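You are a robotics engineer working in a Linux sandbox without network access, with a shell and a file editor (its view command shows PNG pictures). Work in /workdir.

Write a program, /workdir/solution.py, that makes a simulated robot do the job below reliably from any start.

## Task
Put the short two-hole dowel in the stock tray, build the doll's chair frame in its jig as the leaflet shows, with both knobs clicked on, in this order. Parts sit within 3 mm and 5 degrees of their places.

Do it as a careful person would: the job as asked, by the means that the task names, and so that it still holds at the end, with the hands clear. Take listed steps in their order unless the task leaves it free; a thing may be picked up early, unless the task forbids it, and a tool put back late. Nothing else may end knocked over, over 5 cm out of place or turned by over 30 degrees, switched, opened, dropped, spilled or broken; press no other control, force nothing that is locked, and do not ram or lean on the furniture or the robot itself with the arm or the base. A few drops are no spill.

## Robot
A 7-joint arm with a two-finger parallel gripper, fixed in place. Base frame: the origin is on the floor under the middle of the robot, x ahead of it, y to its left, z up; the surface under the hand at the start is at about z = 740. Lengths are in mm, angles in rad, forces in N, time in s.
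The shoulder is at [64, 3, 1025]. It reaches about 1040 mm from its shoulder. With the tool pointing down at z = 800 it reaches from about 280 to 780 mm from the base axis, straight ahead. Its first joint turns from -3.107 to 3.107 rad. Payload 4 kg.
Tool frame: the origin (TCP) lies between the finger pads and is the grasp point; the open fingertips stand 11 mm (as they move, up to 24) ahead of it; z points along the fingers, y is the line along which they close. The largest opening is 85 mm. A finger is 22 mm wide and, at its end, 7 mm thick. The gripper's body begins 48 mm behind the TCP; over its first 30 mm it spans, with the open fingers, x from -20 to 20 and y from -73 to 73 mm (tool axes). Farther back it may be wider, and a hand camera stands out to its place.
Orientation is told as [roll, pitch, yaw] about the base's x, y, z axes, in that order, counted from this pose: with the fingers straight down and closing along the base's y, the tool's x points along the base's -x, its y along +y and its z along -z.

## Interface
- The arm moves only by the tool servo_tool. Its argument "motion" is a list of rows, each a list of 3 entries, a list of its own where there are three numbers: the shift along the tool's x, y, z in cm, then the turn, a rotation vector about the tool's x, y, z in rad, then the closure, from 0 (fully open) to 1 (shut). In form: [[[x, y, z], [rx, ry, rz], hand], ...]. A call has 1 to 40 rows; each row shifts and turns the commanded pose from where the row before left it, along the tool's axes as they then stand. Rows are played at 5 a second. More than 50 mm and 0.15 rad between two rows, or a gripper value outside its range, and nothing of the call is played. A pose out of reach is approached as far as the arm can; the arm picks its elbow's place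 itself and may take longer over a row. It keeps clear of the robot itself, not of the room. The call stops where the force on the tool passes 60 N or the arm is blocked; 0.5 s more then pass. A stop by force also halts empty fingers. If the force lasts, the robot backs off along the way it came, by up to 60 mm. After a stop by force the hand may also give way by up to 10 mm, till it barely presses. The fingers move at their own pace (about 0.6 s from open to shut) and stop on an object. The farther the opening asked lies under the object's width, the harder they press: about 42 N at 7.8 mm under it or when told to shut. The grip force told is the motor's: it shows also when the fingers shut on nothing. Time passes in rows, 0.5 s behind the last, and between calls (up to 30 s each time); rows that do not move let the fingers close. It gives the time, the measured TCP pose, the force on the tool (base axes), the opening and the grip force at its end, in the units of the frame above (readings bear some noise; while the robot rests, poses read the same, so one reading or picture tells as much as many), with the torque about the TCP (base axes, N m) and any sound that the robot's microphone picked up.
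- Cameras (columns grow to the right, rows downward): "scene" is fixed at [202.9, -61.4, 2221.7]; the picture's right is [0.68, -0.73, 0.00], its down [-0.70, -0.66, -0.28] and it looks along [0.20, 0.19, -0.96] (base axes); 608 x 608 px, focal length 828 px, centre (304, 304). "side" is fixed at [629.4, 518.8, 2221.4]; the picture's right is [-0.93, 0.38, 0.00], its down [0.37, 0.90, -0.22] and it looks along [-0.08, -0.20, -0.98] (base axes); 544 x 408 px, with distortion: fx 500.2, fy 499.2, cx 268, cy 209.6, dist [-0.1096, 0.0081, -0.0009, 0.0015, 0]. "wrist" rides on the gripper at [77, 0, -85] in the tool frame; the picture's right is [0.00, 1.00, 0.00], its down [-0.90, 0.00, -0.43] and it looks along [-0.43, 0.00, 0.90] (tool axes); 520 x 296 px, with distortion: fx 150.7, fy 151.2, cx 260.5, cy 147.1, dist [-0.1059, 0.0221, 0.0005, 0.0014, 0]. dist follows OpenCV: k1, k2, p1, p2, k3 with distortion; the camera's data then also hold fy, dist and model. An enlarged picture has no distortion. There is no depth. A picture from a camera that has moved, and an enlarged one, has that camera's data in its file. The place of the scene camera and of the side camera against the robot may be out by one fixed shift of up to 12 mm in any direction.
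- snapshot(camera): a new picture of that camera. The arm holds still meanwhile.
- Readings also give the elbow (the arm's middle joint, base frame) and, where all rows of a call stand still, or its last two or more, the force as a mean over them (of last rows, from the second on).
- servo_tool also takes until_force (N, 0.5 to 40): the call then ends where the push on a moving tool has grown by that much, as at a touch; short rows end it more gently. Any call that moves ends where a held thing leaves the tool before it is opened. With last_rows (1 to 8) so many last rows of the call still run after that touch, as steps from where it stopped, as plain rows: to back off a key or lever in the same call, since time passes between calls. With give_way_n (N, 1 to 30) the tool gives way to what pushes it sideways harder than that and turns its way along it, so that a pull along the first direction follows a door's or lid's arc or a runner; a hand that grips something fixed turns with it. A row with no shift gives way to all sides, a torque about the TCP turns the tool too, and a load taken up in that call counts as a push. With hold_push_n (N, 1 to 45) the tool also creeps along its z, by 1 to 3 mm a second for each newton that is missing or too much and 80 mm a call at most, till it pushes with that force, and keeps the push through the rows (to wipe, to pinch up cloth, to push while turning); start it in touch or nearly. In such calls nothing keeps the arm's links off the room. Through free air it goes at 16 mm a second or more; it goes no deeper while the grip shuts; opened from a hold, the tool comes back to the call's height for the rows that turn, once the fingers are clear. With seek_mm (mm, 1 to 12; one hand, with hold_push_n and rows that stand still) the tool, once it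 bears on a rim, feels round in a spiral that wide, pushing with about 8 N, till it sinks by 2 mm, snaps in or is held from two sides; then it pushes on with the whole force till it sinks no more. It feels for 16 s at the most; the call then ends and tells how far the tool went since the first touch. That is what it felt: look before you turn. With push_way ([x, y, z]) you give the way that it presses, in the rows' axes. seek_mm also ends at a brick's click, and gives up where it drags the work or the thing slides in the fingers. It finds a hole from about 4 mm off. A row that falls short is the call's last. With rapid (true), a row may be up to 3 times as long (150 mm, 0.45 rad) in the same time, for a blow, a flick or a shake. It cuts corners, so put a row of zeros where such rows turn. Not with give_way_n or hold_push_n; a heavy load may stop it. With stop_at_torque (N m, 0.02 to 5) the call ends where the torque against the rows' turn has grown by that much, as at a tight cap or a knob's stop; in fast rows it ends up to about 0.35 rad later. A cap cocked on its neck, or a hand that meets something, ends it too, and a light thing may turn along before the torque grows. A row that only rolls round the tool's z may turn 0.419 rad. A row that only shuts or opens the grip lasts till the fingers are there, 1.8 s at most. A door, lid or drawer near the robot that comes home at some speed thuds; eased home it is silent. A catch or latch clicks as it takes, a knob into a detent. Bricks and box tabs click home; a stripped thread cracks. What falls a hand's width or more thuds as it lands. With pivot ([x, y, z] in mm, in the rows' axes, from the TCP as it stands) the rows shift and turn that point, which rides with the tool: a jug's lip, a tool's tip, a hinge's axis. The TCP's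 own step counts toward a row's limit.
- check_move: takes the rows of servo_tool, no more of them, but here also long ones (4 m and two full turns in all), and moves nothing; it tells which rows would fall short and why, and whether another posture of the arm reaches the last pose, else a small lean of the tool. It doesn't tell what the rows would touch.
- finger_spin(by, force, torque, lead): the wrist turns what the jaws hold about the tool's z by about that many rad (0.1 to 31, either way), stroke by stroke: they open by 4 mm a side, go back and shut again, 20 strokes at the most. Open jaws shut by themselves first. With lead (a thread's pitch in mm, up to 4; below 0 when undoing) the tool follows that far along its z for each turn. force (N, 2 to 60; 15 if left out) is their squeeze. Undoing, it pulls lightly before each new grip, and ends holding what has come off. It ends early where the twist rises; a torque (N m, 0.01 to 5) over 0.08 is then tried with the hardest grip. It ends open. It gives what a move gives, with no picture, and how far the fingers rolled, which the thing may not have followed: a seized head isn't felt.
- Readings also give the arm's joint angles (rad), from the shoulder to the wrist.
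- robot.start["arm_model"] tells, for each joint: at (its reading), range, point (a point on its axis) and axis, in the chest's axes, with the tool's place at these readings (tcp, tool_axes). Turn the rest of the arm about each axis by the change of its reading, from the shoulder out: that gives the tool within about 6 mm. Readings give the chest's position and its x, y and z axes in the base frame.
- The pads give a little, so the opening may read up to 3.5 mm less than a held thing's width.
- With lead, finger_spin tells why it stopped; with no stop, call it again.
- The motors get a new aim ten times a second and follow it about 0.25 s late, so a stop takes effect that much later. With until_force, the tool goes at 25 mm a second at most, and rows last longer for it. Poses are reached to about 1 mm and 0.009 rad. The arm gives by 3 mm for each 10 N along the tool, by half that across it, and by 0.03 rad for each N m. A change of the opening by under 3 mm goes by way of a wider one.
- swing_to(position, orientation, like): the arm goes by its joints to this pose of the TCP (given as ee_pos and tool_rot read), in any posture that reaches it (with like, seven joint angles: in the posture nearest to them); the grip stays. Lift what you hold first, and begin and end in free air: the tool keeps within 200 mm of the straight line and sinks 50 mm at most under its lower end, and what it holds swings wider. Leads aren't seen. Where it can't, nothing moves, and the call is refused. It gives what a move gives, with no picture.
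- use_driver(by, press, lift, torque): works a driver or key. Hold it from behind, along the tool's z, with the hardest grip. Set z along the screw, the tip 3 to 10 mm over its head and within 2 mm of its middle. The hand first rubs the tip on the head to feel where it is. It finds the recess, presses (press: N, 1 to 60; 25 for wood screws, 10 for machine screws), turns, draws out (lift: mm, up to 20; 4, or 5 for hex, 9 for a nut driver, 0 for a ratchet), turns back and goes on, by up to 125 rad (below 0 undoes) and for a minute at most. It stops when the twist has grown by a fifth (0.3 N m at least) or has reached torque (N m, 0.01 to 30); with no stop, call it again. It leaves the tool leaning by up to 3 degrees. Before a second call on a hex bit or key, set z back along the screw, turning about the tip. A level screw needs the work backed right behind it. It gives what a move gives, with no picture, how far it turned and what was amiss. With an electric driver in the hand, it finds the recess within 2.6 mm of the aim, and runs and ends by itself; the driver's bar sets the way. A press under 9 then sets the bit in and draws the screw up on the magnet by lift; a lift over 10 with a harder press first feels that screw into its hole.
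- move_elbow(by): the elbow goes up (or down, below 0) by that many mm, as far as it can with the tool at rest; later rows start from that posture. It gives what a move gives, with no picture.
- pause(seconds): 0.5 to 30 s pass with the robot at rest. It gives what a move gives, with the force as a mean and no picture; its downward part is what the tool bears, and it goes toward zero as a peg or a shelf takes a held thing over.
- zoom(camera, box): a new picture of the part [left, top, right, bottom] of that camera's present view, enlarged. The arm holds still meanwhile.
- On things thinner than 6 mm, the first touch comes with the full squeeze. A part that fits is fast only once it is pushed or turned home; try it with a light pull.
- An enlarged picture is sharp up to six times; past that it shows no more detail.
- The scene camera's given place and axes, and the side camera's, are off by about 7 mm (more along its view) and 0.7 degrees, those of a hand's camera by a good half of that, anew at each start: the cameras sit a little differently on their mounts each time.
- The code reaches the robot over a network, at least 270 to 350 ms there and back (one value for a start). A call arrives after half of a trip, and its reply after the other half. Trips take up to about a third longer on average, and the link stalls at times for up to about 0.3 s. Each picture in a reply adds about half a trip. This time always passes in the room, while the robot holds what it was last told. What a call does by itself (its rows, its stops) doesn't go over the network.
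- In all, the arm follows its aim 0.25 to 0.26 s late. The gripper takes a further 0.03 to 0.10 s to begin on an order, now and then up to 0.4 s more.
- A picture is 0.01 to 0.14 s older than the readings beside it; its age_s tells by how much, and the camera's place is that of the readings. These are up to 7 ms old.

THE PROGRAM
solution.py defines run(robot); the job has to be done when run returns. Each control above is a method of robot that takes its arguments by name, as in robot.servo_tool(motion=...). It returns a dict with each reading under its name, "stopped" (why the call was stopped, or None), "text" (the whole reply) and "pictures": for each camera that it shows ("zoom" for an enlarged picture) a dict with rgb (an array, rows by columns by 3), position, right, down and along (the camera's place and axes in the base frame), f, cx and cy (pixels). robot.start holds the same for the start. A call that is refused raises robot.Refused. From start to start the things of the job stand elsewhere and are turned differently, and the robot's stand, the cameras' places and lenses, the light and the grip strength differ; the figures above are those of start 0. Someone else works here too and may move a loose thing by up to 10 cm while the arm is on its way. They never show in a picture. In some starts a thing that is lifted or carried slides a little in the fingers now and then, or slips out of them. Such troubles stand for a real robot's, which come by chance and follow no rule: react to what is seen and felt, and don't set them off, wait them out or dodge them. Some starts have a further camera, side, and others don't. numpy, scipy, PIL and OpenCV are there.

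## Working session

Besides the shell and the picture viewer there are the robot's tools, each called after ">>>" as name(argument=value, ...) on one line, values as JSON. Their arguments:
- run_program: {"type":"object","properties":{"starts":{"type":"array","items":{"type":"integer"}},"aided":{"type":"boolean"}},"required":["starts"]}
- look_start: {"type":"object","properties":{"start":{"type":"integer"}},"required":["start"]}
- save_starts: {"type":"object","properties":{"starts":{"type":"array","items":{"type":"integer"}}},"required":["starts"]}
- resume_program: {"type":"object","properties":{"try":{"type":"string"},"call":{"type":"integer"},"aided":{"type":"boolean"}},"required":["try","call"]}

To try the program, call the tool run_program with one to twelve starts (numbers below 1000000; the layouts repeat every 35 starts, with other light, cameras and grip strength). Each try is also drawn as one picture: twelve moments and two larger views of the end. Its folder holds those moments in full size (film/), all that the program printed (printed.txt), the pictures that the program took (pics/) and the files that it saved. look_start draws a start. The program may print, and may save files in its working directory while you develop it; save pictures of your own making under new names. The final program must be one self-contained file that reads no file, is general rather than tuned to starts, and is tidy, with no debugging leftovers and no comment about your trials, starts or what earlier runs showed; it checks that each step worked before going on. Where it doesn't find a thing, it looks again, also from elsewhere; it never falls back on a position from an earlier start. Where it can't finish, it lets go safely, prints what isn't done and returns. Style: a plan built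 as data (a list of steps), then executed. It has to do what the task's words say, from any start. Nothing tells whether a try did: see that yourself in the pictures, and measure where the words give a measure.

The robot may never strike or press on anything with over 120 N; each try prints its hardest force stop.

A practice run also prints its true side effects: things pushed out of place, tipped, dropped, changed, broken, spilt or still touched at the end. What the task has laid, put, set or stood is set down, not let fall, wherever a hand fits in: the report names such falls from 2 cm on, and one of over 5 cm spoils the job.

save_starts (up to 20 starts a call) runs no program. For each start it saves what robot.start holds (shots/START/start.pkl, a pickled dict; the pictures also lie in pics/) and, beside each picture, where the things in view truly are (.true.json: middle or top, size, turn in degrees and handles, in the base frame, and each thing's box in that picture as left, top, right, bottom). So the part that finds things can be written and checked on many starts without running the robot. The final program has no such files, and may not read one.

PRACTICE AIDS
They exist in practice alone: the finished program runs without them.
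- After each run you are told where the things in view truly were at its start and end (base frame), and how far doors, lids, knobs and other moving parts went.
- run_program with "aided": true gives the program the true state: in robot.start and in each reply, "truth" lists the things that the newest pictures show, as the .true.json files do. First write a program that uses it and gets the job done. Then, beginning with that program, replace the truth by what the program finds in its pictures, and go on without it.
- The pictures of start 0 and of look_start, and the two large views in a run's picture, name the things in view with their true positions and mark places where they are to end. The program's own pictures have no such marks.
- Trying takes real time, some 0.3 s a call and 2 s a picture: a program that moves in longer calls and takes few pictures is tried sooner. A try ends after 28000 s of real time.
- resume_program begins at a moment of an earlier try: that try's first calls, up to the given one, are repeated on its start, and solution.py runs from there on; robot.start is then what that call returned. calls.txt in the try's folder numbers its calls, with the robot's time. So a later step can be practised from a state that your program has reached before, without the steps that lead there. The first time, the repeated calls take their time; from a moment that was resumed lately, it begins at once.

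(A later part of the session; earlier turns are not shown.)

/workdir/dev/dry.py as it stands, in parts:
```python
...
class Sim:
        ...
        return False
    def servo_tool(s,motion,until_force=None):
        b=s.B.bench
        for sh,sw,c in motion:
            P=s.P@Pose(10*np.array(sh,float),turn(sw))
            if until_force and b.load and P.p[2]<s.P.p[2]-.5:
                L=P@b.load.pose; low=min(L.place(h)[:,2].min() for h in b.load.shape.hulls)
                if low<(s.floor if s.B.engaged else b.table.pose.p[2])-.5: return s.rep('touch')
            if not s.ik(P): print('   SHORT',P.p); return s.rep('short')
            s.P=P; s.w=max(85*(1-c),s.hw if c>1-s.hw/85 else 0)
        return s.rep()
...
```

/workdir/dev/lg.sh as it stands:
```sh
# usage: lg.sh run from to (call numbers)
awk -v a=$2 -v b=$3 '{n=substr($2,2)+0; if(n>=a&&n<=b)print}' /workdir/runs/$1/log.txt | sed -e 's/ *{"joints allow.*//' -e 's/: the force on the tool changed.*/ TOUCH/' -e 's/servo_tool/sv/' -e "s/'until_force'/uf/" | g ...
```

View /tmp/a.png

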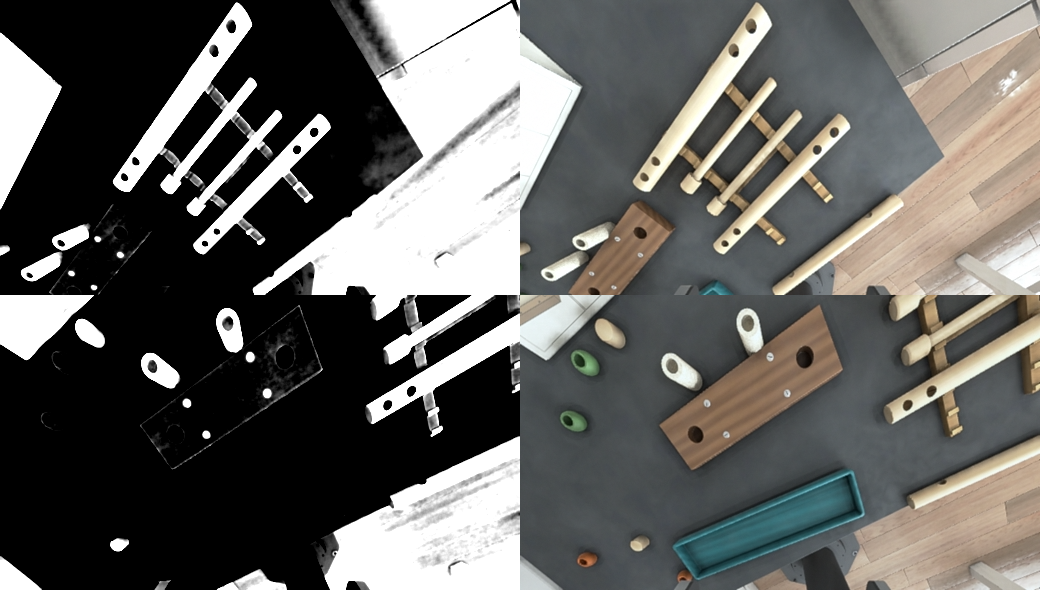

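```bash
cd /workdir && n=$(grep -n "rail did not come" runs/029_start216/log.txt | head -1 | cut -d: -f1); sed -n "$((n-45)),$((n+75))p" runs/029_start216/log.txt | tr -s ' ' | sed -e 's/: the force on the tool changed.*/ TOUCH/' -e 's/servo_tool/sv/' | grep -v "zoom rec\|< travel *$" | cut -c1-170
```

```text
 916.3 #361 > attempt thread the upper rail on by its inner holes
 916.3 #361 > fetch thread the upper rail on by its inner holes
 916.3 #361 > search_for rail or dowel
 916.3 #361 > picks <rail [721.7 268.3 752.2]> fit [4] 67.0
 916.3 #361 < picks [258] 
 916.3 #361 > pick_up [258] True
 916.3 #361 > take_hold [258] True
 921.3 #362 . sv 2 [ 421. 345.8 1054.2] F [ 0. -0.2 0.3] w 32.2 0.0 
 921.3 #362 > travel [258]
 926.6 #363 . swing_to 0 [730.8 280. 934.2] F [-0.3 0.4 -0.1] w 32.2 0.0 
 928.0 #364 . swing_to 0 [717.5 271.8 848.9] F [-0.6 -1.1 -0.4] w 32.2 0.1 
 928.0 #364 < travel Hold(lean 108 roll 0 p[ 0. 0. 17.5] tilt 18 yroll -1 cost 1.9 q[ 0.5 1.1 0. 0.7 0.3 1.2 -1.4]) 
 929.4 #365 . sv 3 [717.6 272.1 848.8] F [0.1 0.1 0.1] w 32.2 0.1 
 929.4 #365 > confirm <rail [721.7 268.3 752.2]>
 929.4 #365 > gone_from_view 
 929.4 #366 < gone_from_view [] 
 929.4 #366 > measure <rail [721.7 268.3 752.2]> 0
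 929.4 #367 < measure Fit([721.5 268.6 752.2] ax[-69.5 71.9 0. ] sup 1.00 n243) 
 932.2 #368 . sv 4 [718.4 272.5 814.5] F [-0.2 0.2 -0.1] w 32.2 0.1 
 934.9 #369 . sv 10 {'until_force': 5} [717.6 272.8 788.2] F [-0.1 -0.4 0.4] w 32.2 0.0 stopped in row 9 TOUCH
 936.7 #370 . sv 5 [718.9 272.9 849.2] F [ 0.1 -0. 0.4] w 32.2 0.1 
 936.7 #370 > gone_from_view 
 936.7 #371 < gone_from_view [] 
 936.7 #371 > find_again [<rail [721.5 268.6 752.2]>]
 936.7 #371 > search_for rail [721.5 268.6 752.2]
 936.7 #371 > travel [242]
 942.2 #372 . swing_to 0 [680.3 253.7 986.6] F [ 0.1 -0.4 -1.3] w 32.2 0.1 
 943.6 #373 . sv 3 [680.3 253.8 986.3] F [ 0.1 -0. -0.1] w 32.2 0.1 
 943.6 #374 > travel [242]
 950.7 #375 . swing_to 0 [682.5 111.7 931.6] F [-0.5 0.7 0.5] w 32.2 0.1 
 952.1 #376 . sv 3 [682.5 111.9 931.6] F [0.1 0.2 0.1] w 32.2 0.1 
 952.1 #377 > travel [242]
 959.0 #378 . swing_to 0 [631.3 241.8 890.9] F [0.1 0.2 0.5] w 32.2 0.1 
 964.8 #379 . swing_to 0 [604.7 380.1 931.7] F [-0.2 -0.4 0.6] w 32.2 0.0 
 966.2 #380 . sv 3 [604.7 380.2 931.6] F [-0.2 -0.1 -0.1] w 32.2 0.0 
 966.2 #381 > take_stock [, , ] 
 966.2 #381 ! take_hold the rail did not come between the fingers
 966.2 #381 ! pick_up the rail did not come between the fingers
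 966.2 #381 ! fetch the rail did not come between the fingers
 966.2 #381 ! attempt the rail did not come between the fingers
 966.2 #381 > attempt thread the upper rail on by its inner holes
 966.2 #381 > fetch thread the upper rail on by its inner holes
 966.2 #381 > search_for rail or dowel
 966.2 #381 > picks <rail [692.2 348.3 752.2]> fit [4] 67.0
 966.2 #381 < picks [142] 
 966.2 #381 > pick_up [142] True
 966.2 #381 > take_hold [142] True
 970.8 #382 . sv 2 [604.7 380.2 931.6] F [-0.1 -0. 0. ] w 32.2 0.2 
 970.8 #382 > travel [142]
 973.3 #383 . swing_to 0 [685.7 354.4 847.7] F [-0.5 0. 0.1] w 32.2 0.1 
 973.3 #383 < travel Hold(lean 120 roll -34 p[ 0. 0. 17.5] tilt 30 yroll -1 cost 4.2 q[ 0.7 1.2 0. 0.6 0.5 1.3 -1.7]) 
 974.8 #384 . sv 3 [685.7 354.4 847.7] F [ 0.2 0.2 -0. ] w 32.2 0.0 
 974.8 #384 > confirm <rail [692.2 348.3 752.2]>
 974.8 #384 > gone_from_view 
 974.8 #385 < gone_from_view [] 
 974.8 #385 > measure <rail [692.2 348.3 752.2]> 0
 974.8 #386 < measure Fit([692.6 347.9 752.2] ax[-69.3 72.1 0. ] sup 1.00 n209) 
 977.6 #387 . sv 4 [686.4 356.9 814.5] F [ 0.3 -0.4 -0.3] w 32.2 0.0 
 981.6 #388 . sv 12 {'until_force': 5} [687.8 353.2 771.9] F [-0.8 0. -0.1] w 32.2 0.0 
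 983.7 #389 . sv 6 {'until_force': 4} [687.9 353.2 766.1] F [ 0.3 -0.2 1.1] w 32.2 0.0 
 983.7 #389 > measure <rail [692.6 347.9 752.2]>
 983.7 #390 < measure Fit([692.8 348.1 752.3] ax[-69.2 72.2 -0. ] sup 1.00 n173) 
 985.7 #391 . sv 2 [687.9 353.7 766.5] F [0.3 0.5 1.3] w 25.5 30.9 
 985.7 #391 < take_hold Hold(lean 120 roll -34 p[ 0. 0. 17.5] tilt 30 yroll -1 cost 4.2 q[ 0.7 1.2 0. 0.6 0.5 1.3 -1.7]) 
 988.3 #392 . sv 9 [685.3 352.3 845.5] F [ 0.3 0.1 -0.7] w 25.5 31.0 
 988.3 #392 > fit_in thread the upper rail on by its inner holes
 988.3 #392 > carry_to [4] 67.0
 988.3 #392 > travel [Hold(lean -60 roll -34 p[-0.6 0. 16.1] tilt 44 yroll -34 cost 2.1 q[ 1.8 0.6 1. 1.8 0.3 0.6 -2.2]), Hold(lean -60 roll -34 p[-0.6 0. 16.1] tilt 44 y
 991.2 #393 . swing_to 0 [ 695.6 362.6 1132.1] F [-0.5 -0.2 0.5] w 25.5 31.2 
 997.0 #394 . swing_to 0 [ 510.1 692.3 1179. ] F [-0.3 -0.3 -0.7] w 25.5 31.6 
 997.0 #394 REFUSED swing_to it found no way there; nothing moved
 997.0 #394 REFUSED swing_to it found no way there; nothing moved
 997.0 #394 ! travel there is no clear way to go
 997.0 #394 ! carry_to there is no clear way to go
 997.0 #394 ! fit_in there is no clear way to go
 997.0 #394 ! attempt there is no clear way to go
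 997.0 #394 > attempt thread the upper rail on by its inner holes
 997.0 #394 > recover thread the upper rail on by its inner holes
 999.3 #395 . sv 3 [ 510.2 692.3 1179. ] F [-0.1 0.3 -0.4] w 25.5 31.0 
 999.3 #395 > fit_in thread the upper rail on by its inner holes
 999.3 #395 > carry_to [4] 67.0
 999.3 #395 > travel [Hold(lean -60 roll -34 p[-0.6 0. 16.1] tilt 44 yroll -34 cost 2.1 q[ 1.8 0.6 1. 1.8 0.3 0.6 -2.2]), Hold(lean -60 roll -34 p[-0.6 0. 16.1] tilt 44 y
 999.3 #395 REFUSED swing_to it found no way there; nothing moved
 999.3 #395 REFUSED swing_to it found no way there; nothing moved
 999.3 #395 ! travel there is no clear way to go
 999.3 #395 ! carry_to there is no clear way to go
 999.3 #395 ! fit_in there is no clear way to go
 999.3 #395 ! attempt there is no clear way to go
 999.3 #395 > attempt thread the upper rail on by its inner holes
 999.3 #395 > recover thread the upper rail on by its inner holes
1001.9 #396 . sv 3 [ 510.2 692.3 1179.1] F [-0.2 0. -0.4] w 25.5 31.6 
1001.9 #396 > set_aside 
1001.9 #396 > carry_to [2160] 80.0 [2160]
1001.9 #396 > travel [166]
1011.8 #397 . swing_to 0 [211. 586.4 846.1] F [ 0.2 -0.2 -0.3] w 25.5 31.7 
1011.8 #397 < travel Hold(lean -60 roll -34 p[-0.6 0. 16.1] tilt 30 yroll -6 cost 5.4 q[ 1.1 1. 0. 0.9 -0.5 1.4 1.9]) 
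1013.3 #398 . sv 3 [210.5 586.5 845.8] F [-0.1 0.1 -0.4] w 25.5 31.1 
1013.3 #398 < carry_to Pose([203.1 587. 752.2] ax[ 96.2 -27.2 0. ]) 
1017.9 #399 . sv 19 {'until_force': 4} [208.9 585.8 771.2] F [ 0.7 -0.3 0.3] w 25.5 31.2 
1020.1 #400 . sv 22 {'until_force': 3} [210.6 586.1 767.8] F [ 0.2 -1. -0.4] w 25.5 31.5 stopped in row 7 TOUCH
1020.1 #400 > leave_on_table 
1020.1 #400 > let_go 80.0
1021.5 #401 . sv 2 [209.6 586. 768. ] F [0.2 0.1 0.1] w 32.4 0.0 
1024.0 #402 . sv 8 [209.2 588.8 847.9] F [-0.2 0.1 0.1] w 32.4 0.0 
1024.0 #402 > find_again [<rail [203. 586.6 753.6]>]
1024.0 #402 > search_for rail [203. 586.6 753.6]
1024.0 #402 > travel [385]
1026.9 #403 . swing_to 0 [242.3 567.7 987.3] F [ 1. 0.2 -0.9] w 32.4 0.1 
```

```bash
cd /workdir && python dev/stats.py 029 2>&1 | cut -c1-420
```

```text
029_start208 
029_start210 #75 refused; #75 refused; #75 refused; #75 refused; #76 refused; #76 refused; #76 refused; #76 refused; #76 refused; #76 refused; #76 refused; #76 refused; #76 refused; #76 refused; #76 refused; #76 refused; #76 refused; #76 refused; #173 ! a swing was stopped: the held thing left the tool; the comma; #252 set_aside; #268 ! the orange bead had to be moved first; #284 orange bead slid [ 0.2 -0.6  0.6] ang
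029_start211 #279 ! a move was stopped: stopped in row 9: the held thing left th; #310 green bead slid [-0.5 -1.7  1.8] ang 2 sup 0.90; #339 green bead slid [-0.9  0.1  0. ] ang 4 sup 1.00
029_start212 #328 ! seen from close by, the rail needs another grip
029_start213 #105 refused; #347 rail slid [-1.4 -0.3  2.7] ang 1 sup 0.86; #355 rail slid [ 0.8  0.5 -1.5] ang 4 sup 0.92; #358 rail probes 2
029_start214 #89 rod probes 2; #292 green bead slid [-0.6 -1.2  2.9] ang 1 sup 0.92
029_start215 #75 refused; #120 rod probes 2; #204 set_aside; #217 refused; #219 refused; #219 refused; #219 refused; #219 refused; #219 refused; #219 refused; #219 refused; #219 refused; #219 refused; #223 ! the orange bead had to be moved first; #224 refused; #224 refused; #427 knob slid [-2.   0.3 -3.7] ang 2 sup 0.94
029_start216 #202 orange bead slid [ 0.5 -1.7  2.6] ang 0 sup 1.00; #258 sleeve slid [ 0.3 -0.8 -1.2] ang 2 sup 0.98; #310 ! a swing was stopped: the held thing left the tool; the comma; #328 refused; #329 refused; #350 green bead slid [-0.4  0.1  0.9] ang 5 sup 0.93; #381 ! the rail did not come between the fingers; #394 refused; #394 refused; #394 ! there is no clear way to go; #395 refused; #395 refused; #395 ! th
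029_start217 #118 rod probes 2
029_start218 #55 ! the dowel did not come between the fingers; #217 set_aside; #217 refused; #217 refused; #217 refused; #234 ! the orange bead had to be moved first; #378 ! seen from close by, the rail needs another grip; #389 set_aside; #406 ! the rail had to be moved first; #449 ! the knob was not where it had been
029_start219 #54 ! no dowel was found; #72 ! no dowel was found; #90 ! no dowel was found; #108 ! no dowel was found; #126 ! no dowel was found; #144 ! no dowel was found; #162 ! no dowel was found; #180 ! no dowel was found; #198 ! no dowel was found; #216 ! no dowel was found
029_start220 #76 refused
confirm  dowel        n12  med 1.00 dmed 0.4 dmax 1.4 low 0.98(211#41) 0.99(218#60) 1.00(217#41) 1.00(214#41)
confirm  green bead   n24  med 1.00 dmed 0.5 dmax 1.6 low 0.81(211#328) 0.90(216#339) 0.95(215#338) 0.99(216#303)
confirm  knob         n23  med 1.00 dmed 0.5 dmax 1.2 low 0.91(213#393) 1.00(216#473) 1.00(211#386) 1.00(213#370)
confirm  orange bead  n26  med 1.00 dmed 0.5 dmax 1.5 low 0.86(210#273) 0.96(216#191) 0.97(210#218) 1.00(217#195)
confirm  rail         n28  med 1.00 dmed 0.4 dmax 1.7 low 0.98(211#356) 0.99(218#383) 1.00(213#334) 1.00(217#135)
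confirm  rod          n22  med 0.99 dmed 1.4 dmax 2.8 low 0.94(215#99) 0.95(215#67) 0.97(218#88) 0.97(218#118)
confirm  sleeve       n22  med 1.00 dmed 0.3 dmax 1.4 low 0.99(213#222) 0.99(218#268) 1.00(214#224) 1.00(220#243)
confirm  tray         n11  med 0.96 dmed 1.2 dmax 1.8 low 0.70(213#51) 0.84(216#51) 0.87(212#51) 0.89(218#71)
grip     dowel        n11  med 0.99 dmed 0.3 dmax 0.6 low 0.98(218#64) 0.99(213#44) 0.99(214#45) 0.99(210#45)
grip     green bead   n24  med 0.93 dmed 0.3 dmax 0.6 low 0.72(216#343) 0.82(211#332) 0.86(218#355) 0.87(215#342)
grip     knob         n22  med 0.99 dmed 0.3 dmax 0.6 low 0.88(213#374) 0.93(212#391) 0.95(214#370) 0.96(213#397)
grip     orange bead  n26  med 0.99 dmed 0.4 dmax 4.0 low 0.69(210#277) 0.80(210#222) 0.94(213#197) 0.96(215#202)
grip     rail         n25  med 0.99 dmed 0.3 dmax 0.8 low 0.97(217#139) 0.97(218#154) 0.98(218#415) 0.98(211#132)
grip     rod          n22  med 0.98 dmed 0.4 dmax 1.8 low 0.94(218#92) 0.95(215#71) 0.96(218#122) 0.96(215#103)
grip     sleeve       n22  med 1.00 dmed 0.4 dmax 0.5 low 1.00(217#226) 1.00(217#253) 1.00(214#256) 1.00(216#223)
held     green bead   n22  med 0.92 dmed 0.5 dmax 3.2 low 0.79(213#318) 0.84(217#287) 0.84(213#290) 0.84(218#334)
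held     knob         n22  med 0.95 dmed 0.3 dmax 4.2 low 0.77(218#490) 0.78(213#404) 0.83(208#395) 0.89(212#397)
held     orange bead  n22  med 0.96 dmed 0.5 dmax 3.1 low 0.86(214#208) 0.87(217#205) 0.88(211#200) 0.88(215#239)
held     rail         n23  med 0.94 dmed 0.6 dmax 3.1 low 0.85(215#378) 0.86(208#141) 0.86(213#347) 0.88(211#370)
held     rail or dowel n11  med 1.00 dmed 0.2 dmax 0.4 low 1.00(214#53) 1.00(220#53) 1.00(210#53) 1.00(213#53)
held     rod          n25  med 0.97 dmed 0.2 dmax 0.6 low 0.83(215#112) 0.84(215#118) 0.91(213#112) 0.91(218#132)
held     sleeve       n22  med 0.92 dmed 0.5 dmax 1.5 low 0.86(220#254) 0.87(218#306) 0.88(217#260) 0.90(213#262)
inspect  green bead   n24  med 0.95 dmed 0.7 dmax 3.6 low 0.21(216#319) 0.49(216#316) 0.84(218#343) 0.91(214#301)
inspect  knob         n23  med 1.00 dmed 0.8 dmax 1.4 low 0.55(215#434) 1.00(212#404) 1.00(220#373) 1.00(217#403)
inspect  orange bead  n24  med 1.00 dmed 0.8 dmax 1.7 low 0.02(210#183) 0.24(210#180) 0.91(216#211) 0.95(215#249)
inspect  rail         n22  med 1.00 dmed 0.8 dmax 1.4 low 0.82(215#388) 0.83(217#355) 0.89(208#353) 0.94(214#360)
inspect  rail or dowel n11  med 1.00 dmed 0.9 dmax 2.3 low 0.98(215#62) 0.99(217#63) 1.00(214#63) 1.00(208#63)
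inspect  rod          n22  med 0.85 dmed 0.4 dmax 1.0 low 0.75(213#91) 0.77(217#90) 0.78(215#92) 0.82(208#90)
inspect  sleeve       n22  med 0.97 dmed 0.9 dmax 1.7 low 0.83(215#276) 0.86(220#236) 0.89(217#269) 0.90(213#272)
tip                   n187 med 0.79 dmed 0.4 dmax 1.2 low 0.63(#92) 0.65(#125) 0.67(#91) 0.70(#244)
```

```bash
cd /workdir && sed -n '393,400p' runs/029_start216/calls.txt | cut -c1-330; sh dev/lg.sh 029_start210 74 80 | cut -c1-150 | uniq -c; grep -h REFUSED runs/02[6789]_*/log.txt | cut -c14- | tr -s ' ' | sort | uniq -c
```

```text
393 991.2 s swing_to
394 997.0 s swing_to
395 999.3 s servo_tool
396 1001.9 s servo_tool
397 1011.8 s swing_to
398 1013.3 s servo_tool
399 1017.9 s servo_tool
400 1020.1 s servo_tool
      1  194.3 #74 . sv 2 [824.5 146.5 774.2] F [0.1 0.1 0.1] w 11.9 37.1 
      1  194.3 #74 < take_hold Hold(lean 85 roll 0 p[-10. 0. 18.4] tilt 21 yroll -20 cost 5.0 q[ 0.2 1.3 1. 0.3 1.9 -1.5 2.5]) 
      1  197.1 #75 . sv 10 [823.9 145.2 853.3] F [-0.1 -0.3 0. ] w 11.9 37.1 
      1  197.1 #75 > fit_in stand the first rod in the jig
      1  197.1 #75 > carry_to [36] 146.0
      1  197.1 #75 > travel [32]
      4  197.1 #75 REFUSED swing_to it found no way there; nothing moved
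      1  202.1 #76 . swing_to 0 [ 829.8 145.3 1168.4] F [ 1. -0.3 -0.7] w 11.9 36.6 
     14  202.1 #76 REFUSED swing_to it found no way there; nothing moved
      1  221.5 #77 . swing_to 0 [ 842.1 216. 1008.2] F [ 0. -0.8 0.6] w 11.9 37.2 
      1  225.7 #78 . swing_to 0 [ 574.7 256.6 1005.7] F [0. 0.5 0.3] w 11.9 37.2 
      1  225.7 #78 < travel Hold(lean 85 roll -0 p[-10.6 0. 18.5] tilt 85 yroll 0 cost 1.8 q[1.6 1. 1. 2.3 2.4 0.8 2.7]) cpu 13
      1  227.1 #79 . sv 3 [ 574.9 256.6 1005.6] F [ 0. -0.2 -0. ] w 11.9 36.3 
      1  227.1 #79 < carry_to Pose([592.2 256.3 846.9] ax[ -0. -0. 100.]) cpu 13
      1  227.1 #79 > enter stand the first rod in the jig [0, 0]
      1  229.3 #80 . sv 7 [573. 256.5 895.9] F [ 0.2 0.1 -0.3] w 11.9 36.7 
      1  229.3 #80 > measure_load 
     76  REFUSED swing_to it found no way there; nothing moved
```

```bash
cd /workdir && wc -l src/*.py && ls dev
```

```text
  103 src/00_head.py
   62 src/10_kin.py
   97 src/20_room.py
  203 src/30_arm.py
  116 src/40_shapes.py
  473 src/50_vision.py
  302 src/60_bench.py
  206 src/70_plan.py
  419 src/80_job.py
 1981 total
ba0.py
base0.py
build.sh
colours.py
common.py
det.py
dry.py
expA.py
expB.py
expC.py
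expD.py
expE.py
expS.py
geom.py
gripview.py
heldall.py
hem.py
lay.py
lg.sh
load.py
log.py
main2.py
main3.py
plan.py
rec.py
recs.py
resume.py
src_015
src_022
src_026
src_027
src_029
stats.py
stock.py
sub.py
survey_main.py
```

```bash
cd /workdir && cat src/00_head.py src/10_kin.py src/20_room.py src/30_arm.py
```

```text
"""Puts the two-hole dowel in the stock tray and builds the doll's chair frame in its jig.

The hand camera surveys the table and is calibrated on the jig. The job is a list of steps (PLAN).
Each step finds its part afresh, chooses a clear grip, measures the part in the fingers and checks
the result. Lengths are in mm, angles in rad.
"""
from contextlib import suppress
from dataclasses import dataclass, field, replace
from itertools import islice, product

import cv2
import numpy as np
from scipy import ndimage
from scipy.optimize import least_squares
from scipy.spatial.transform import Rotation

UP = np.array([0.0, 0.0, 1.0])
DEG = np.pi / 180


class Trouble(Exception):
    """Something did not go as planned."""


# ---------------------------------------------------------------- geometry

def unit(v):
    v = np.asarray(v, float)
    return v / np.linalg.norm(v, axis=-1, keepdims=True)


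def length(v):
    return np.linalg.norm(v, axis=-1)


def turn(rotvec):
    return Rotation.from_rotvec(rotvec).as_matrix()


def rotvec_of(matrix):
    return Rotation.from_matrix(matrix).as_rotvec()


def level(azimuth):
    return np.array([np.cos(azimuth), np.sin(azimuth), 0.0])


def azimuth_of(v):
    return np.arctan2(v[1], v[0])


def angle_between(a, b):
    return np.arccos(np.clip(unit(a) @ unit(b), -1, 1))


def frame_on(z, x=None):
    """A right-handed frame with this z axis and its x axis as near to x as can be."""
    z = unit(z)
    x = np.eye(3)[np.argmin(np.abs(z))] if x is None else x
    y = unit(np.cross(z, x))
    return np.column_stack([np.cross(y, z), y, z])


def hand_frame(azimuth, tilt):
    """Fingers tilted from straight down towards the azimuth; the camera is on that side too."""
    out = level(azimuth)
    return frame_on(np.sin(tilt) * out - np.cos(tilt) * UP, np.cos(tilt) * out + np.sin(tilt) * UP)


@dataclass
class Pose:
    p: np.ndarray
    R: np.ndarray

    def __matmul__(self, other):
        return Pose(self.p + self.R @ other.p, self.R @ other.R)

    def inverse(self):
        return Pose(-self.R.T @ self.p, self.R.T)

    def place(self, local):
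        return self.p + np.asarray(local) @ self.R.T

    def local(self, points):
        return (np.asarray(points) - self.p) @ self.R

    def shifted(self, by):
        return Pose(self.p + by, self.R)

    def swung(self, point, rotvec):
        return Pose(point, turn(rotvec)) @ self.shifted(-point)

    def towards(self, other, share):
        swing = rotvec_of(self.R.T @ other.R)
        return Pose(self.p + share * (other.p - self.p), self.R @ turn(share * swing))

    @property
    def axis(self):
        return self.R[:, 2]


END_FOR_END = Pose(np.zeros(3), np.diag([1.0, -1.0, -1.0]))


# ---------------------------------------------------------------- the arm's kinematics

class Kinematics:
    """Forward and inverse kinematics of many postures at once, from the robot's own arm model."""

    def __init__(self, start):
        model = start["arm_model"]
        chest = Pose(np.array(start["chest position"]), np.array(start["chest axes"]).T)
        self.points = chest.place(model["point"])
        self.axes = unit(np.array(model["axis"]) @ chest.R.T)
        self.limits = np.array(model["range"])
        self.tool = chest @ Pose(np.array(model["tcp"]), np.array(model["tool_axes"]).T)
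        links = [Pose(p[0], R[0]) for p, R in self._links(-np.array([model["at"]]))]
        self.points = np.array([link.place(p) for link, p in zip(links, self.points)])
        self.axes = np.array([link.R @ a for link, a in zip(links, self.axes)])
        self.tool = links[-1] @ self.tool
        self.shoulder = np.append(self.points[0, :2], self.points[1, 2])
        self.upper_arm, self.forearm = np.diff(self.points[[1, 3, 5], 2])
        self.reach = self.upper_arm + self.forearm
        self.wrist_in_tool = self.tool.local(self.points[5])

    def _links(self, q):
        p, R = np.zeros((len(q), 3)), np.tile(np.eye(3), (len(q), 1, 1))
        for point, axis, angle in zip(self.points, self.axes, q.T):
            step = turn(angle[:, None] * axis)
            p = p + np.einsum("nij,nj->ni", R, point - step @ point)
            R = R @ step
            yield p, R

    def forward(self, q):
        """The tool's places and axes, and the elbow's places."""
        links = list(self._links(q))
        p, R = links[-1]
        return p + R @ self.tool.p, R @ self.tool.R, links[3][0] + links[3][1] @ self.points[3]

    def inverse(self, p, R, swivel, flip):
        """Elbow-up postures with the third joint at swivel and the wrist bent to the side flip."""
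        wrist = p + R @ self.wrist_in_tool
        aim = wrist - self.shoulder
        a, b = self.upper_arm, self.forearm
        for _ in range(5):
            q4 = np.arccos(np.clip((length(aim) ** 2 - a * a - b * b) / (2 * a * b), -1, 1))
            x, y, z = b * np.sin(q4) * np.cos(swivel), -b * np.sin(q4) * np.sin(swivel), a + b * np.cos(q4)
            q2 = np.arccos(np.clip(aim[:, 2] / np.hypot(x, z), -1, 1)) - np.arctan2(x, z)
            q1 = np.arctan2(aim[:, 1], aim[:, 0]) - np.arctan2(y, x * np.cos(q2) + z * np.sin(q2))
            q = np.column_stack([q1, q2, np.broadcast_to(swivel, q1.shape), q4])
            shift, forearm = list(self._links(q))[-1]
            miss = wrist - shift - forearm @ self.points[5]
            aim = aim + miss
        M = forearm.transpose(0, 2, 1) @ R @ self.tool.R.T
        q = np.column_stack([q, -np.arctan2(flip * M[:, 1, 2], flip * M[:, 0, 2]),
                             flip * np.arccos(np.clip(M[:, 2, 2], -1, 1)),
                             -np.arctan2(flip * M[:, 2, 1], -flip * M[:, 2, 0])])
        q[length(miss) > 3] = np.nan
        return q

    def slack(self, q):
        """How far each posture is from a joint's end, a stretched elbow and a straight wrist."""
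        ends = np.minimum(q - self.limits[:, 0], self.limits[:, 1] - q).min(-1)
        return np.nan_to_num(np.minimum(ends, np.minimum(q[..., 3] - 0.15, np.abs(q[..., 5]))), nan=-1)


# ---------------------------------------------------------------- solids and the hand's shape

@dataclass
class Block:
    """A convex solid: the points on the inner side of all its planes."""
    normals: np.ndarray
    offsets: np.ndarray

    @classmethod
    def box(cls, pose, low, high):
        normals = np.vstack([pose.R.T, -pose.R.T])
        return cls(normals, normals @ pose.p + np.concatenate([high, np.negative(low)]))

    def cut(self, point, normal):
        return Block(np.vstack([self.normals, normal]), np.append(self.offsets, point @ normal))

    def distance(self, points):
        return (points @ self.normals.T - self.offsets).max(-1)


@dataclass
class Drum:
    """A cylinder about the pose's z axis."""
    pose: Pose
    radius: float
    low: float
    high: float

    def distance(self, points):
        x, y, z = np.moveaxis(self.pose.local(points), -1, 0)
        side, end = np.hypot(x, y) - self.radius, np.maximum(z - self.high, self.low - z)
        return np.where((side > 0) & (end > 0), np.hypot(side, end), np.maximum(side, end))


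def half_space(point, outward):
    return Block(np.array([outward]), np.array([point @ outward]))


MAX_OPENING = 85.0


def fingertip(opening):
    """How far the fingertips stand ahead of the TCP."""
    return 24 - 57 * (1 - np.sqrt(1 - ((opening / 2 - 6.7) / 57) ** 2))


def finger_boxes(opening):
    """Pad, finger and knuckle of both fingers, as pairs of corners in tool axes."""
    y, tip = opening / 2, fingertip(opening)
    boxes = [((-11, y, tip - 38), (11, y + 7, tip)),
             ((-8, y + 7, tip - 40), (8, y + 14, tip - 7)),
             ((-18, y + 2.5, tip - 56), (18, y + 31, tip - 39))]
    return boxes + [((a[0], -b[1], a[2]), (b[0], -a[1], b[2])) for a, b in boxes]


def box_skin(low, high, spacing, radius):
    ticks = [np.linspace(a, b, int(np.ceil((b - a) / spacing)) + 1) for a, b in zip(low, high)]
    points = np.array(list(product(*ticks)))
    points = points[(np.isclose(points, low) | np.isclose(points, high)).any(1)]
    return np.column_stack([points, np.full(len(points), radius)])


HAND_BODY = np.vstack([
    box_skin((-19, -38, -103), (19, 38, -48), 13, 3),
    box_skin((-56, -17, -122), (-33, 17, -83), 12, 3),
    box_skin((64, -15, -117), (100, 15, -82), 12, 3),
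    box_skin((36, -45, -167), (78, 45, -137), 15, 4),
    [(50, 0, -110, 12), (0, 0, -122, 43), (0, 0, -150, 44), (0, 0, -180, 44), (0, 0, -215, 48),
     (0, 0, -250, 58), (0, 0, -280, 68), (0, 0, -310, 72)]])


def hand_skin(opening):
    """Balls (x, y, z, radius) that outline the hand in tool axes."""
    knuckle, crank = np.array([opening / 2 + 25, fingertip(opening) - 48]), np.array([63, -80])
    links = [(x, side * y, z, 8) for y, z in np.linspace(knuckle, crank, 6)
             for x in (-8, 8) for side in (-1, 1)]
    return np.vstack([box_skin(low, high, 11, 0) for low, high in finger_boxes(opening)]
                     + [links, HAND_BODY])


def way_out(R):
    """The steepest way up in the plane of the pads: open fingers come and go along it."""
    return unit(UP - R[..., 2:, 1] * R[..., 1])


def clearance(p, R, skin, solids):
    """For each pose (p, R), the least distance between the skin and the solids."""
    points = p[:, None] + skin[:, :3] @ R.transpose(0, 2, 1)
    reach = (length(skin[:, :3]) + skin[:, 3]).max() + 60
    least = np.full(len(p), 60.0)
    for solid in solids:
        near = solid.distance(p) < reach
        if near.any():
            least[near] = np.minimum(least[near], (solid.distance(points[near]) - skin[:, 3]).min(1))
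    return least


# ---------------------------------------------------------------- moving the arm

DOWNWARD = np.diag([-1.0, 1.0, -1.0])
SWIVELS = (0.0, 0.5, -0.5, 1.0, -1.0)
JOINT_SLACK = 0.16
JOINT_WEIGHTS = np.array([1.5, 1.5, 1.0, 1.0, 0.6, 0.8, 0.5])
LINK_RADIUS = 65.0
TRAVEL_MARGIN = 22.0
EFFORT = 0.25  # the cost of one rad of weighted joint travel


class Arm:
    """The robot's motions, and the postures that make them possible."""

    def __init__(self, robot):
        self.robot = robot
        self.kin = Kinematics(robot.start)
        self.closure = 0.0
        self.sounds = []
        self._note(robot.start)
        self._take_aim()

    def _note(self, reply):
        self.reply = reply
        self.pose = Pose(np.array(reply["ee_pos"]),
                         Rotation.from_euler("xyz", reply["tool_rot"]).as_matrix() @ DOWNWARD)
        self.q = np.array(reply["joint angles"])
        self.opening = reply["grip_width"]
        self.sounds.append(str(reply.get("heard", "")))
        return reply

    def _take_aim(self, afresh=True):
        """Estimates the commanded pose, which the tool reaches only roughly, as a mean of readings."""
        self.readings = 1 if afresh else self.readings + 1
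        self.aim = self.pose if afresh else self.aim.towards(self.pose, 1 / self.readings)

    @property
    def force(self):
        return np.array(self.reply.get("mean force", self.reply["ft_force"]))

    def heard_a_click(self):
        return any("snap" in sound or "click" in sound for sound in self.sounds)

    def _path(self, goals, step, arc=0.1):
        """Rows that lead in straight lines through the goals, by step mm and arc rad at most."""
        rows = []
        for start, goal in zip([self.aim, *goals], goals):
            swing = rotvec_of(start.R.T @ goal.R)
            count = int(np.ceil(max(1, length(goal.p - start.p) / step, length(swing) / arc)))
            shift = (goal.p - start.p) / count / 10
            rows += [[(shift @ start.R @ turn(swing * i / count)).tolist(), (swing / count).tolist(), self.closure]
                     for i in range(count)]
        return rows

    def _still(self, count):
        return [[[0, 0, 0], [0, 0, 0], self.closure]] * count

    def servo(self, rows, **options):
        """Plays the rows, and tells why they were stopped, if they were."""
        for first in range(0, len(rows), 40):
            try:
                self._note(self.robot.servo_tool(motion=rows[first:first + 40], **options))
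            except self.robot.Refused as why:
                raise Trouble("a move was refused: %s" % why)
            if self.reply["stopped"]:
                self._take_aim()
                return self.reply["stopped"]
            for shift, swing, _ in rows[first:first + 40]:
                self.aim = self.aim @ Pose(10 * np.array(shift), turn(swing))
        return None

    def rest(self, rows=3):
        return self.servo(self._still(rows))

    def settle(self):
        """Lets the arm come to rest after a stop, and takes its bearings from there."""
        self.rest()
        self._take_aim()

    def grip(self, opening):
        self.closure = float(np.clip(1 - opening / MAX_OPENING, 0, 1))
        return self.servo(self._still(2))

    def move(self, *goals, step=30.0):
        """Straight lines through free air."""
        if self.servo(self._path(goals, step) + self._still(2)):
            raise Trouble("a move was stopped: %s" % self.reply["stopped"])
        if length(self.pose.p - goals[-1].p) > 6:
            self._take_aim()
            raise Trouble("a move fell short")
        self._take_aim(afresh=False)

    def rock(self, point, axis, angle):
        """Swings the tool to and fro about an axis through the point, less and less."""
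        swings = [self.aim.swung(point, share * angle * axis) for share in (1, -1, 0.5, -0.25, 0)]
        self.servo(self._path(swings, 30, 0.03))

    def feel(self, *goals, force, step):
        """Moves through the goals until the push has grown by force; tells whether it touched."""
        return bool(self.servo(self._path(goals, step), until_force=force))

    def postures(self, p, R):
        """For each path (a row of places p and axes R): its smoothest postures on either side of the wrist.

        Returns the path's index, the postures along it and a cost, for all that the arm can follow.
        """
        found = []
        for flip in (1, -1):
            q = np.array([self.kin.inverse(p.reshape(-1, 3), R.reshape(-1, 3, 3), swivel, flip)
                          for swivel in SWIVELS]).reshape(len(SWIVELS), *p.shape[:2], 7)
            slack = self.kin.slack(q).min(-1)
            jump = np.nan_to_num(np.abs(np.diff(q, axis=2)), nan=9).max((2, 3), initial=0)
            cost = 3 * np.maximum(0, 0.6 - slack) + 0.6 * np.abs(SWIVELS)[:, None]
            cost[(slack < JOINT_SLACK) | (jump > 0.9)] = np.inf
            found += [(index, q[best, index], cost[best, index])
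                      for index, best in enumerate(cost.argmin(0)) if np.isfinite(cost[best, index])]
        return found

    def effort(self, q, since=None):
        return length((q - (self.q if since is None else since)) * JOINT_WEIGHTS)

    def forearm_room(self, q, solids):
        """In each of the postures, the forearm's clearance from the solids and the hand's from the robot."""
        p, R, elbow = self.kin.forward(q)
        wrist = p + R @ self.kin.wrist_in_tool
        forearm = np.linspace(wrist, elbow, 5, axis=1)
        links = np.min([solid.distance(forearm).min(1) for solid in solids], axis=0) - LINK_RADIUS
        body = np.min(length(np.linspace(p, wrist, 4, axis=1)[..., :2] - self.kin.shoulder[:2]), axis=1) - 150
        return np.minimum(links, body)

    def room(self, q, skin, solids):
        """The clearance of hand, load and forearm in each of the postures."""
        p, R, _ = self.kin.forward(q)
        return np.minimum(clearance(p, R, skin, solids), self.forearm_room(q, solids))

    def edge_away(self, skin, solids):
        """Shifts the hand out of a tight spot, on a straight line that brings it close to nothing else."""
        steps = np.arange(-60, 61, 20)
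        shifts = np.array(list(product(steps, steps, (0, 30, 60))))
        p = self.aim.p + shifts[:, None] * np.linspace(0, 1, 5)[:, None]
        R = np.broadcast_to(self.aim.R, (*p.shape, 3))
        rooms = np.array([clearance(p.reshape(-1, 3), R.reshape(-1, 3, 3), skin, [solid]).reshape(p.shape[:2])
                          for solid in solids])
        safe = (rooms.min(2) >= np.minimum(rooms[..., 0] - 0.5, 8)).all(0)
        gain = np.minimum(rooms[..., -1], TRAVEL_MARGIN + 5).min(0) - length(shifts) / 10
        options = [index for index, _, _ in self.postures(p, R) if safe[index]]
        if options:
            self.move(self.aim.shifted(shifts[max(options, key=gain.__getitem__)]), step=12)

    def _sweep(self, a, b):
        ends = self.kin.forward(np.array([a, b]))[0]
        count = int(max(length(ends[1] - ends[0]) / 25, np.abs(b - a).max() / 0.08)) + 3
        return np.linspace(a, b, count)

    def _above(self, q):
        """This posture raised at the shoulder or straight up by various amounts, each with a cost."""
        heights = np.array([70, 150, 230])
        p, R, _ = self.kin.forward(np.tile(q, (len(heights), 1)))
        lifted = self.kin.inverse(p + heights[:, None] * UP, R, q[2], np.sign(q[5]))
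        return ([(q - angle * np.sign(q[1]) * np.eye(7)[1], 0.3 + angle) for angle in (0.12, 0.25, 0.4, 0.6)]
                + [(other, 0.3 + height / 450) for other, height in zip(lifted, heights)
                   if self.kin.slack(other) > JOINT_SLACK / 2 and np.abs(other - q).max() < 0.9])

    def route(self, goal, skin, solids):
        """Postures that lead to the goal posture, by way of raised ones as far as the room needs."""
        def room(a, b):
            return self.room(self._sweep(a, b), skin, solids).min()

        def exits(q, margin):
            least = min(margin, room(q, q) - 2)
            return [(q, 0, least)] * bool(least >= 8) + [
                (other, cost, margin) for other, cost in self._above(q) if room(q, other) >= least]

        for margin in (TRAVEL_MARGIN, 10):
            pairs = product(exits(self.q, margin), exits(goal, margin))
            for (a, up, least_a), (b, down, least_b) in sorted(pairs, key=lambda pair: pair[0][1] + pair[1][1]):
                if room(a, b) >= min(least_a, least_b):
                    return [q for q, used in ((a, up), (b, down), (goal, True)) if used]
        return None

    def swing(self, route, goal):
        """Follows a route to the goal pose in hops short enough to stay near it; False if one is refused."""
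        pending = list(route)
        while pending:
            p, R, _ = self.kin.forward(self._sweep(self.q, pending[0]))
            off_line = length(p - np.linspace(p[0], p[-1], len(p))).max()
            if off_line > 150 or p[:, 2].min() < min(p[0, 2], p[-1, 2]) - 35:
                pending.insert(0, (self.q + pending[0]) / 2)
                continue
            q = pending.pop(0)
            hop = Pose(p[-1], R[-1]) if pending else goal
            try:
                self._note(self.robot.swing_to(
                    position=hop.p.tolist(), like=q.tolist(),
                    orientation=Rotation.from_matrix(hop.R @ DOWNWARD).as_euler("xyz").tolist()))
            except self.robot.Refused:
                return False
            self._take_aim()
            if self.reply["stopped"]:
                raise Trouble("a swing was stopped: %s" % self.reply["stopped"])
        return True
```

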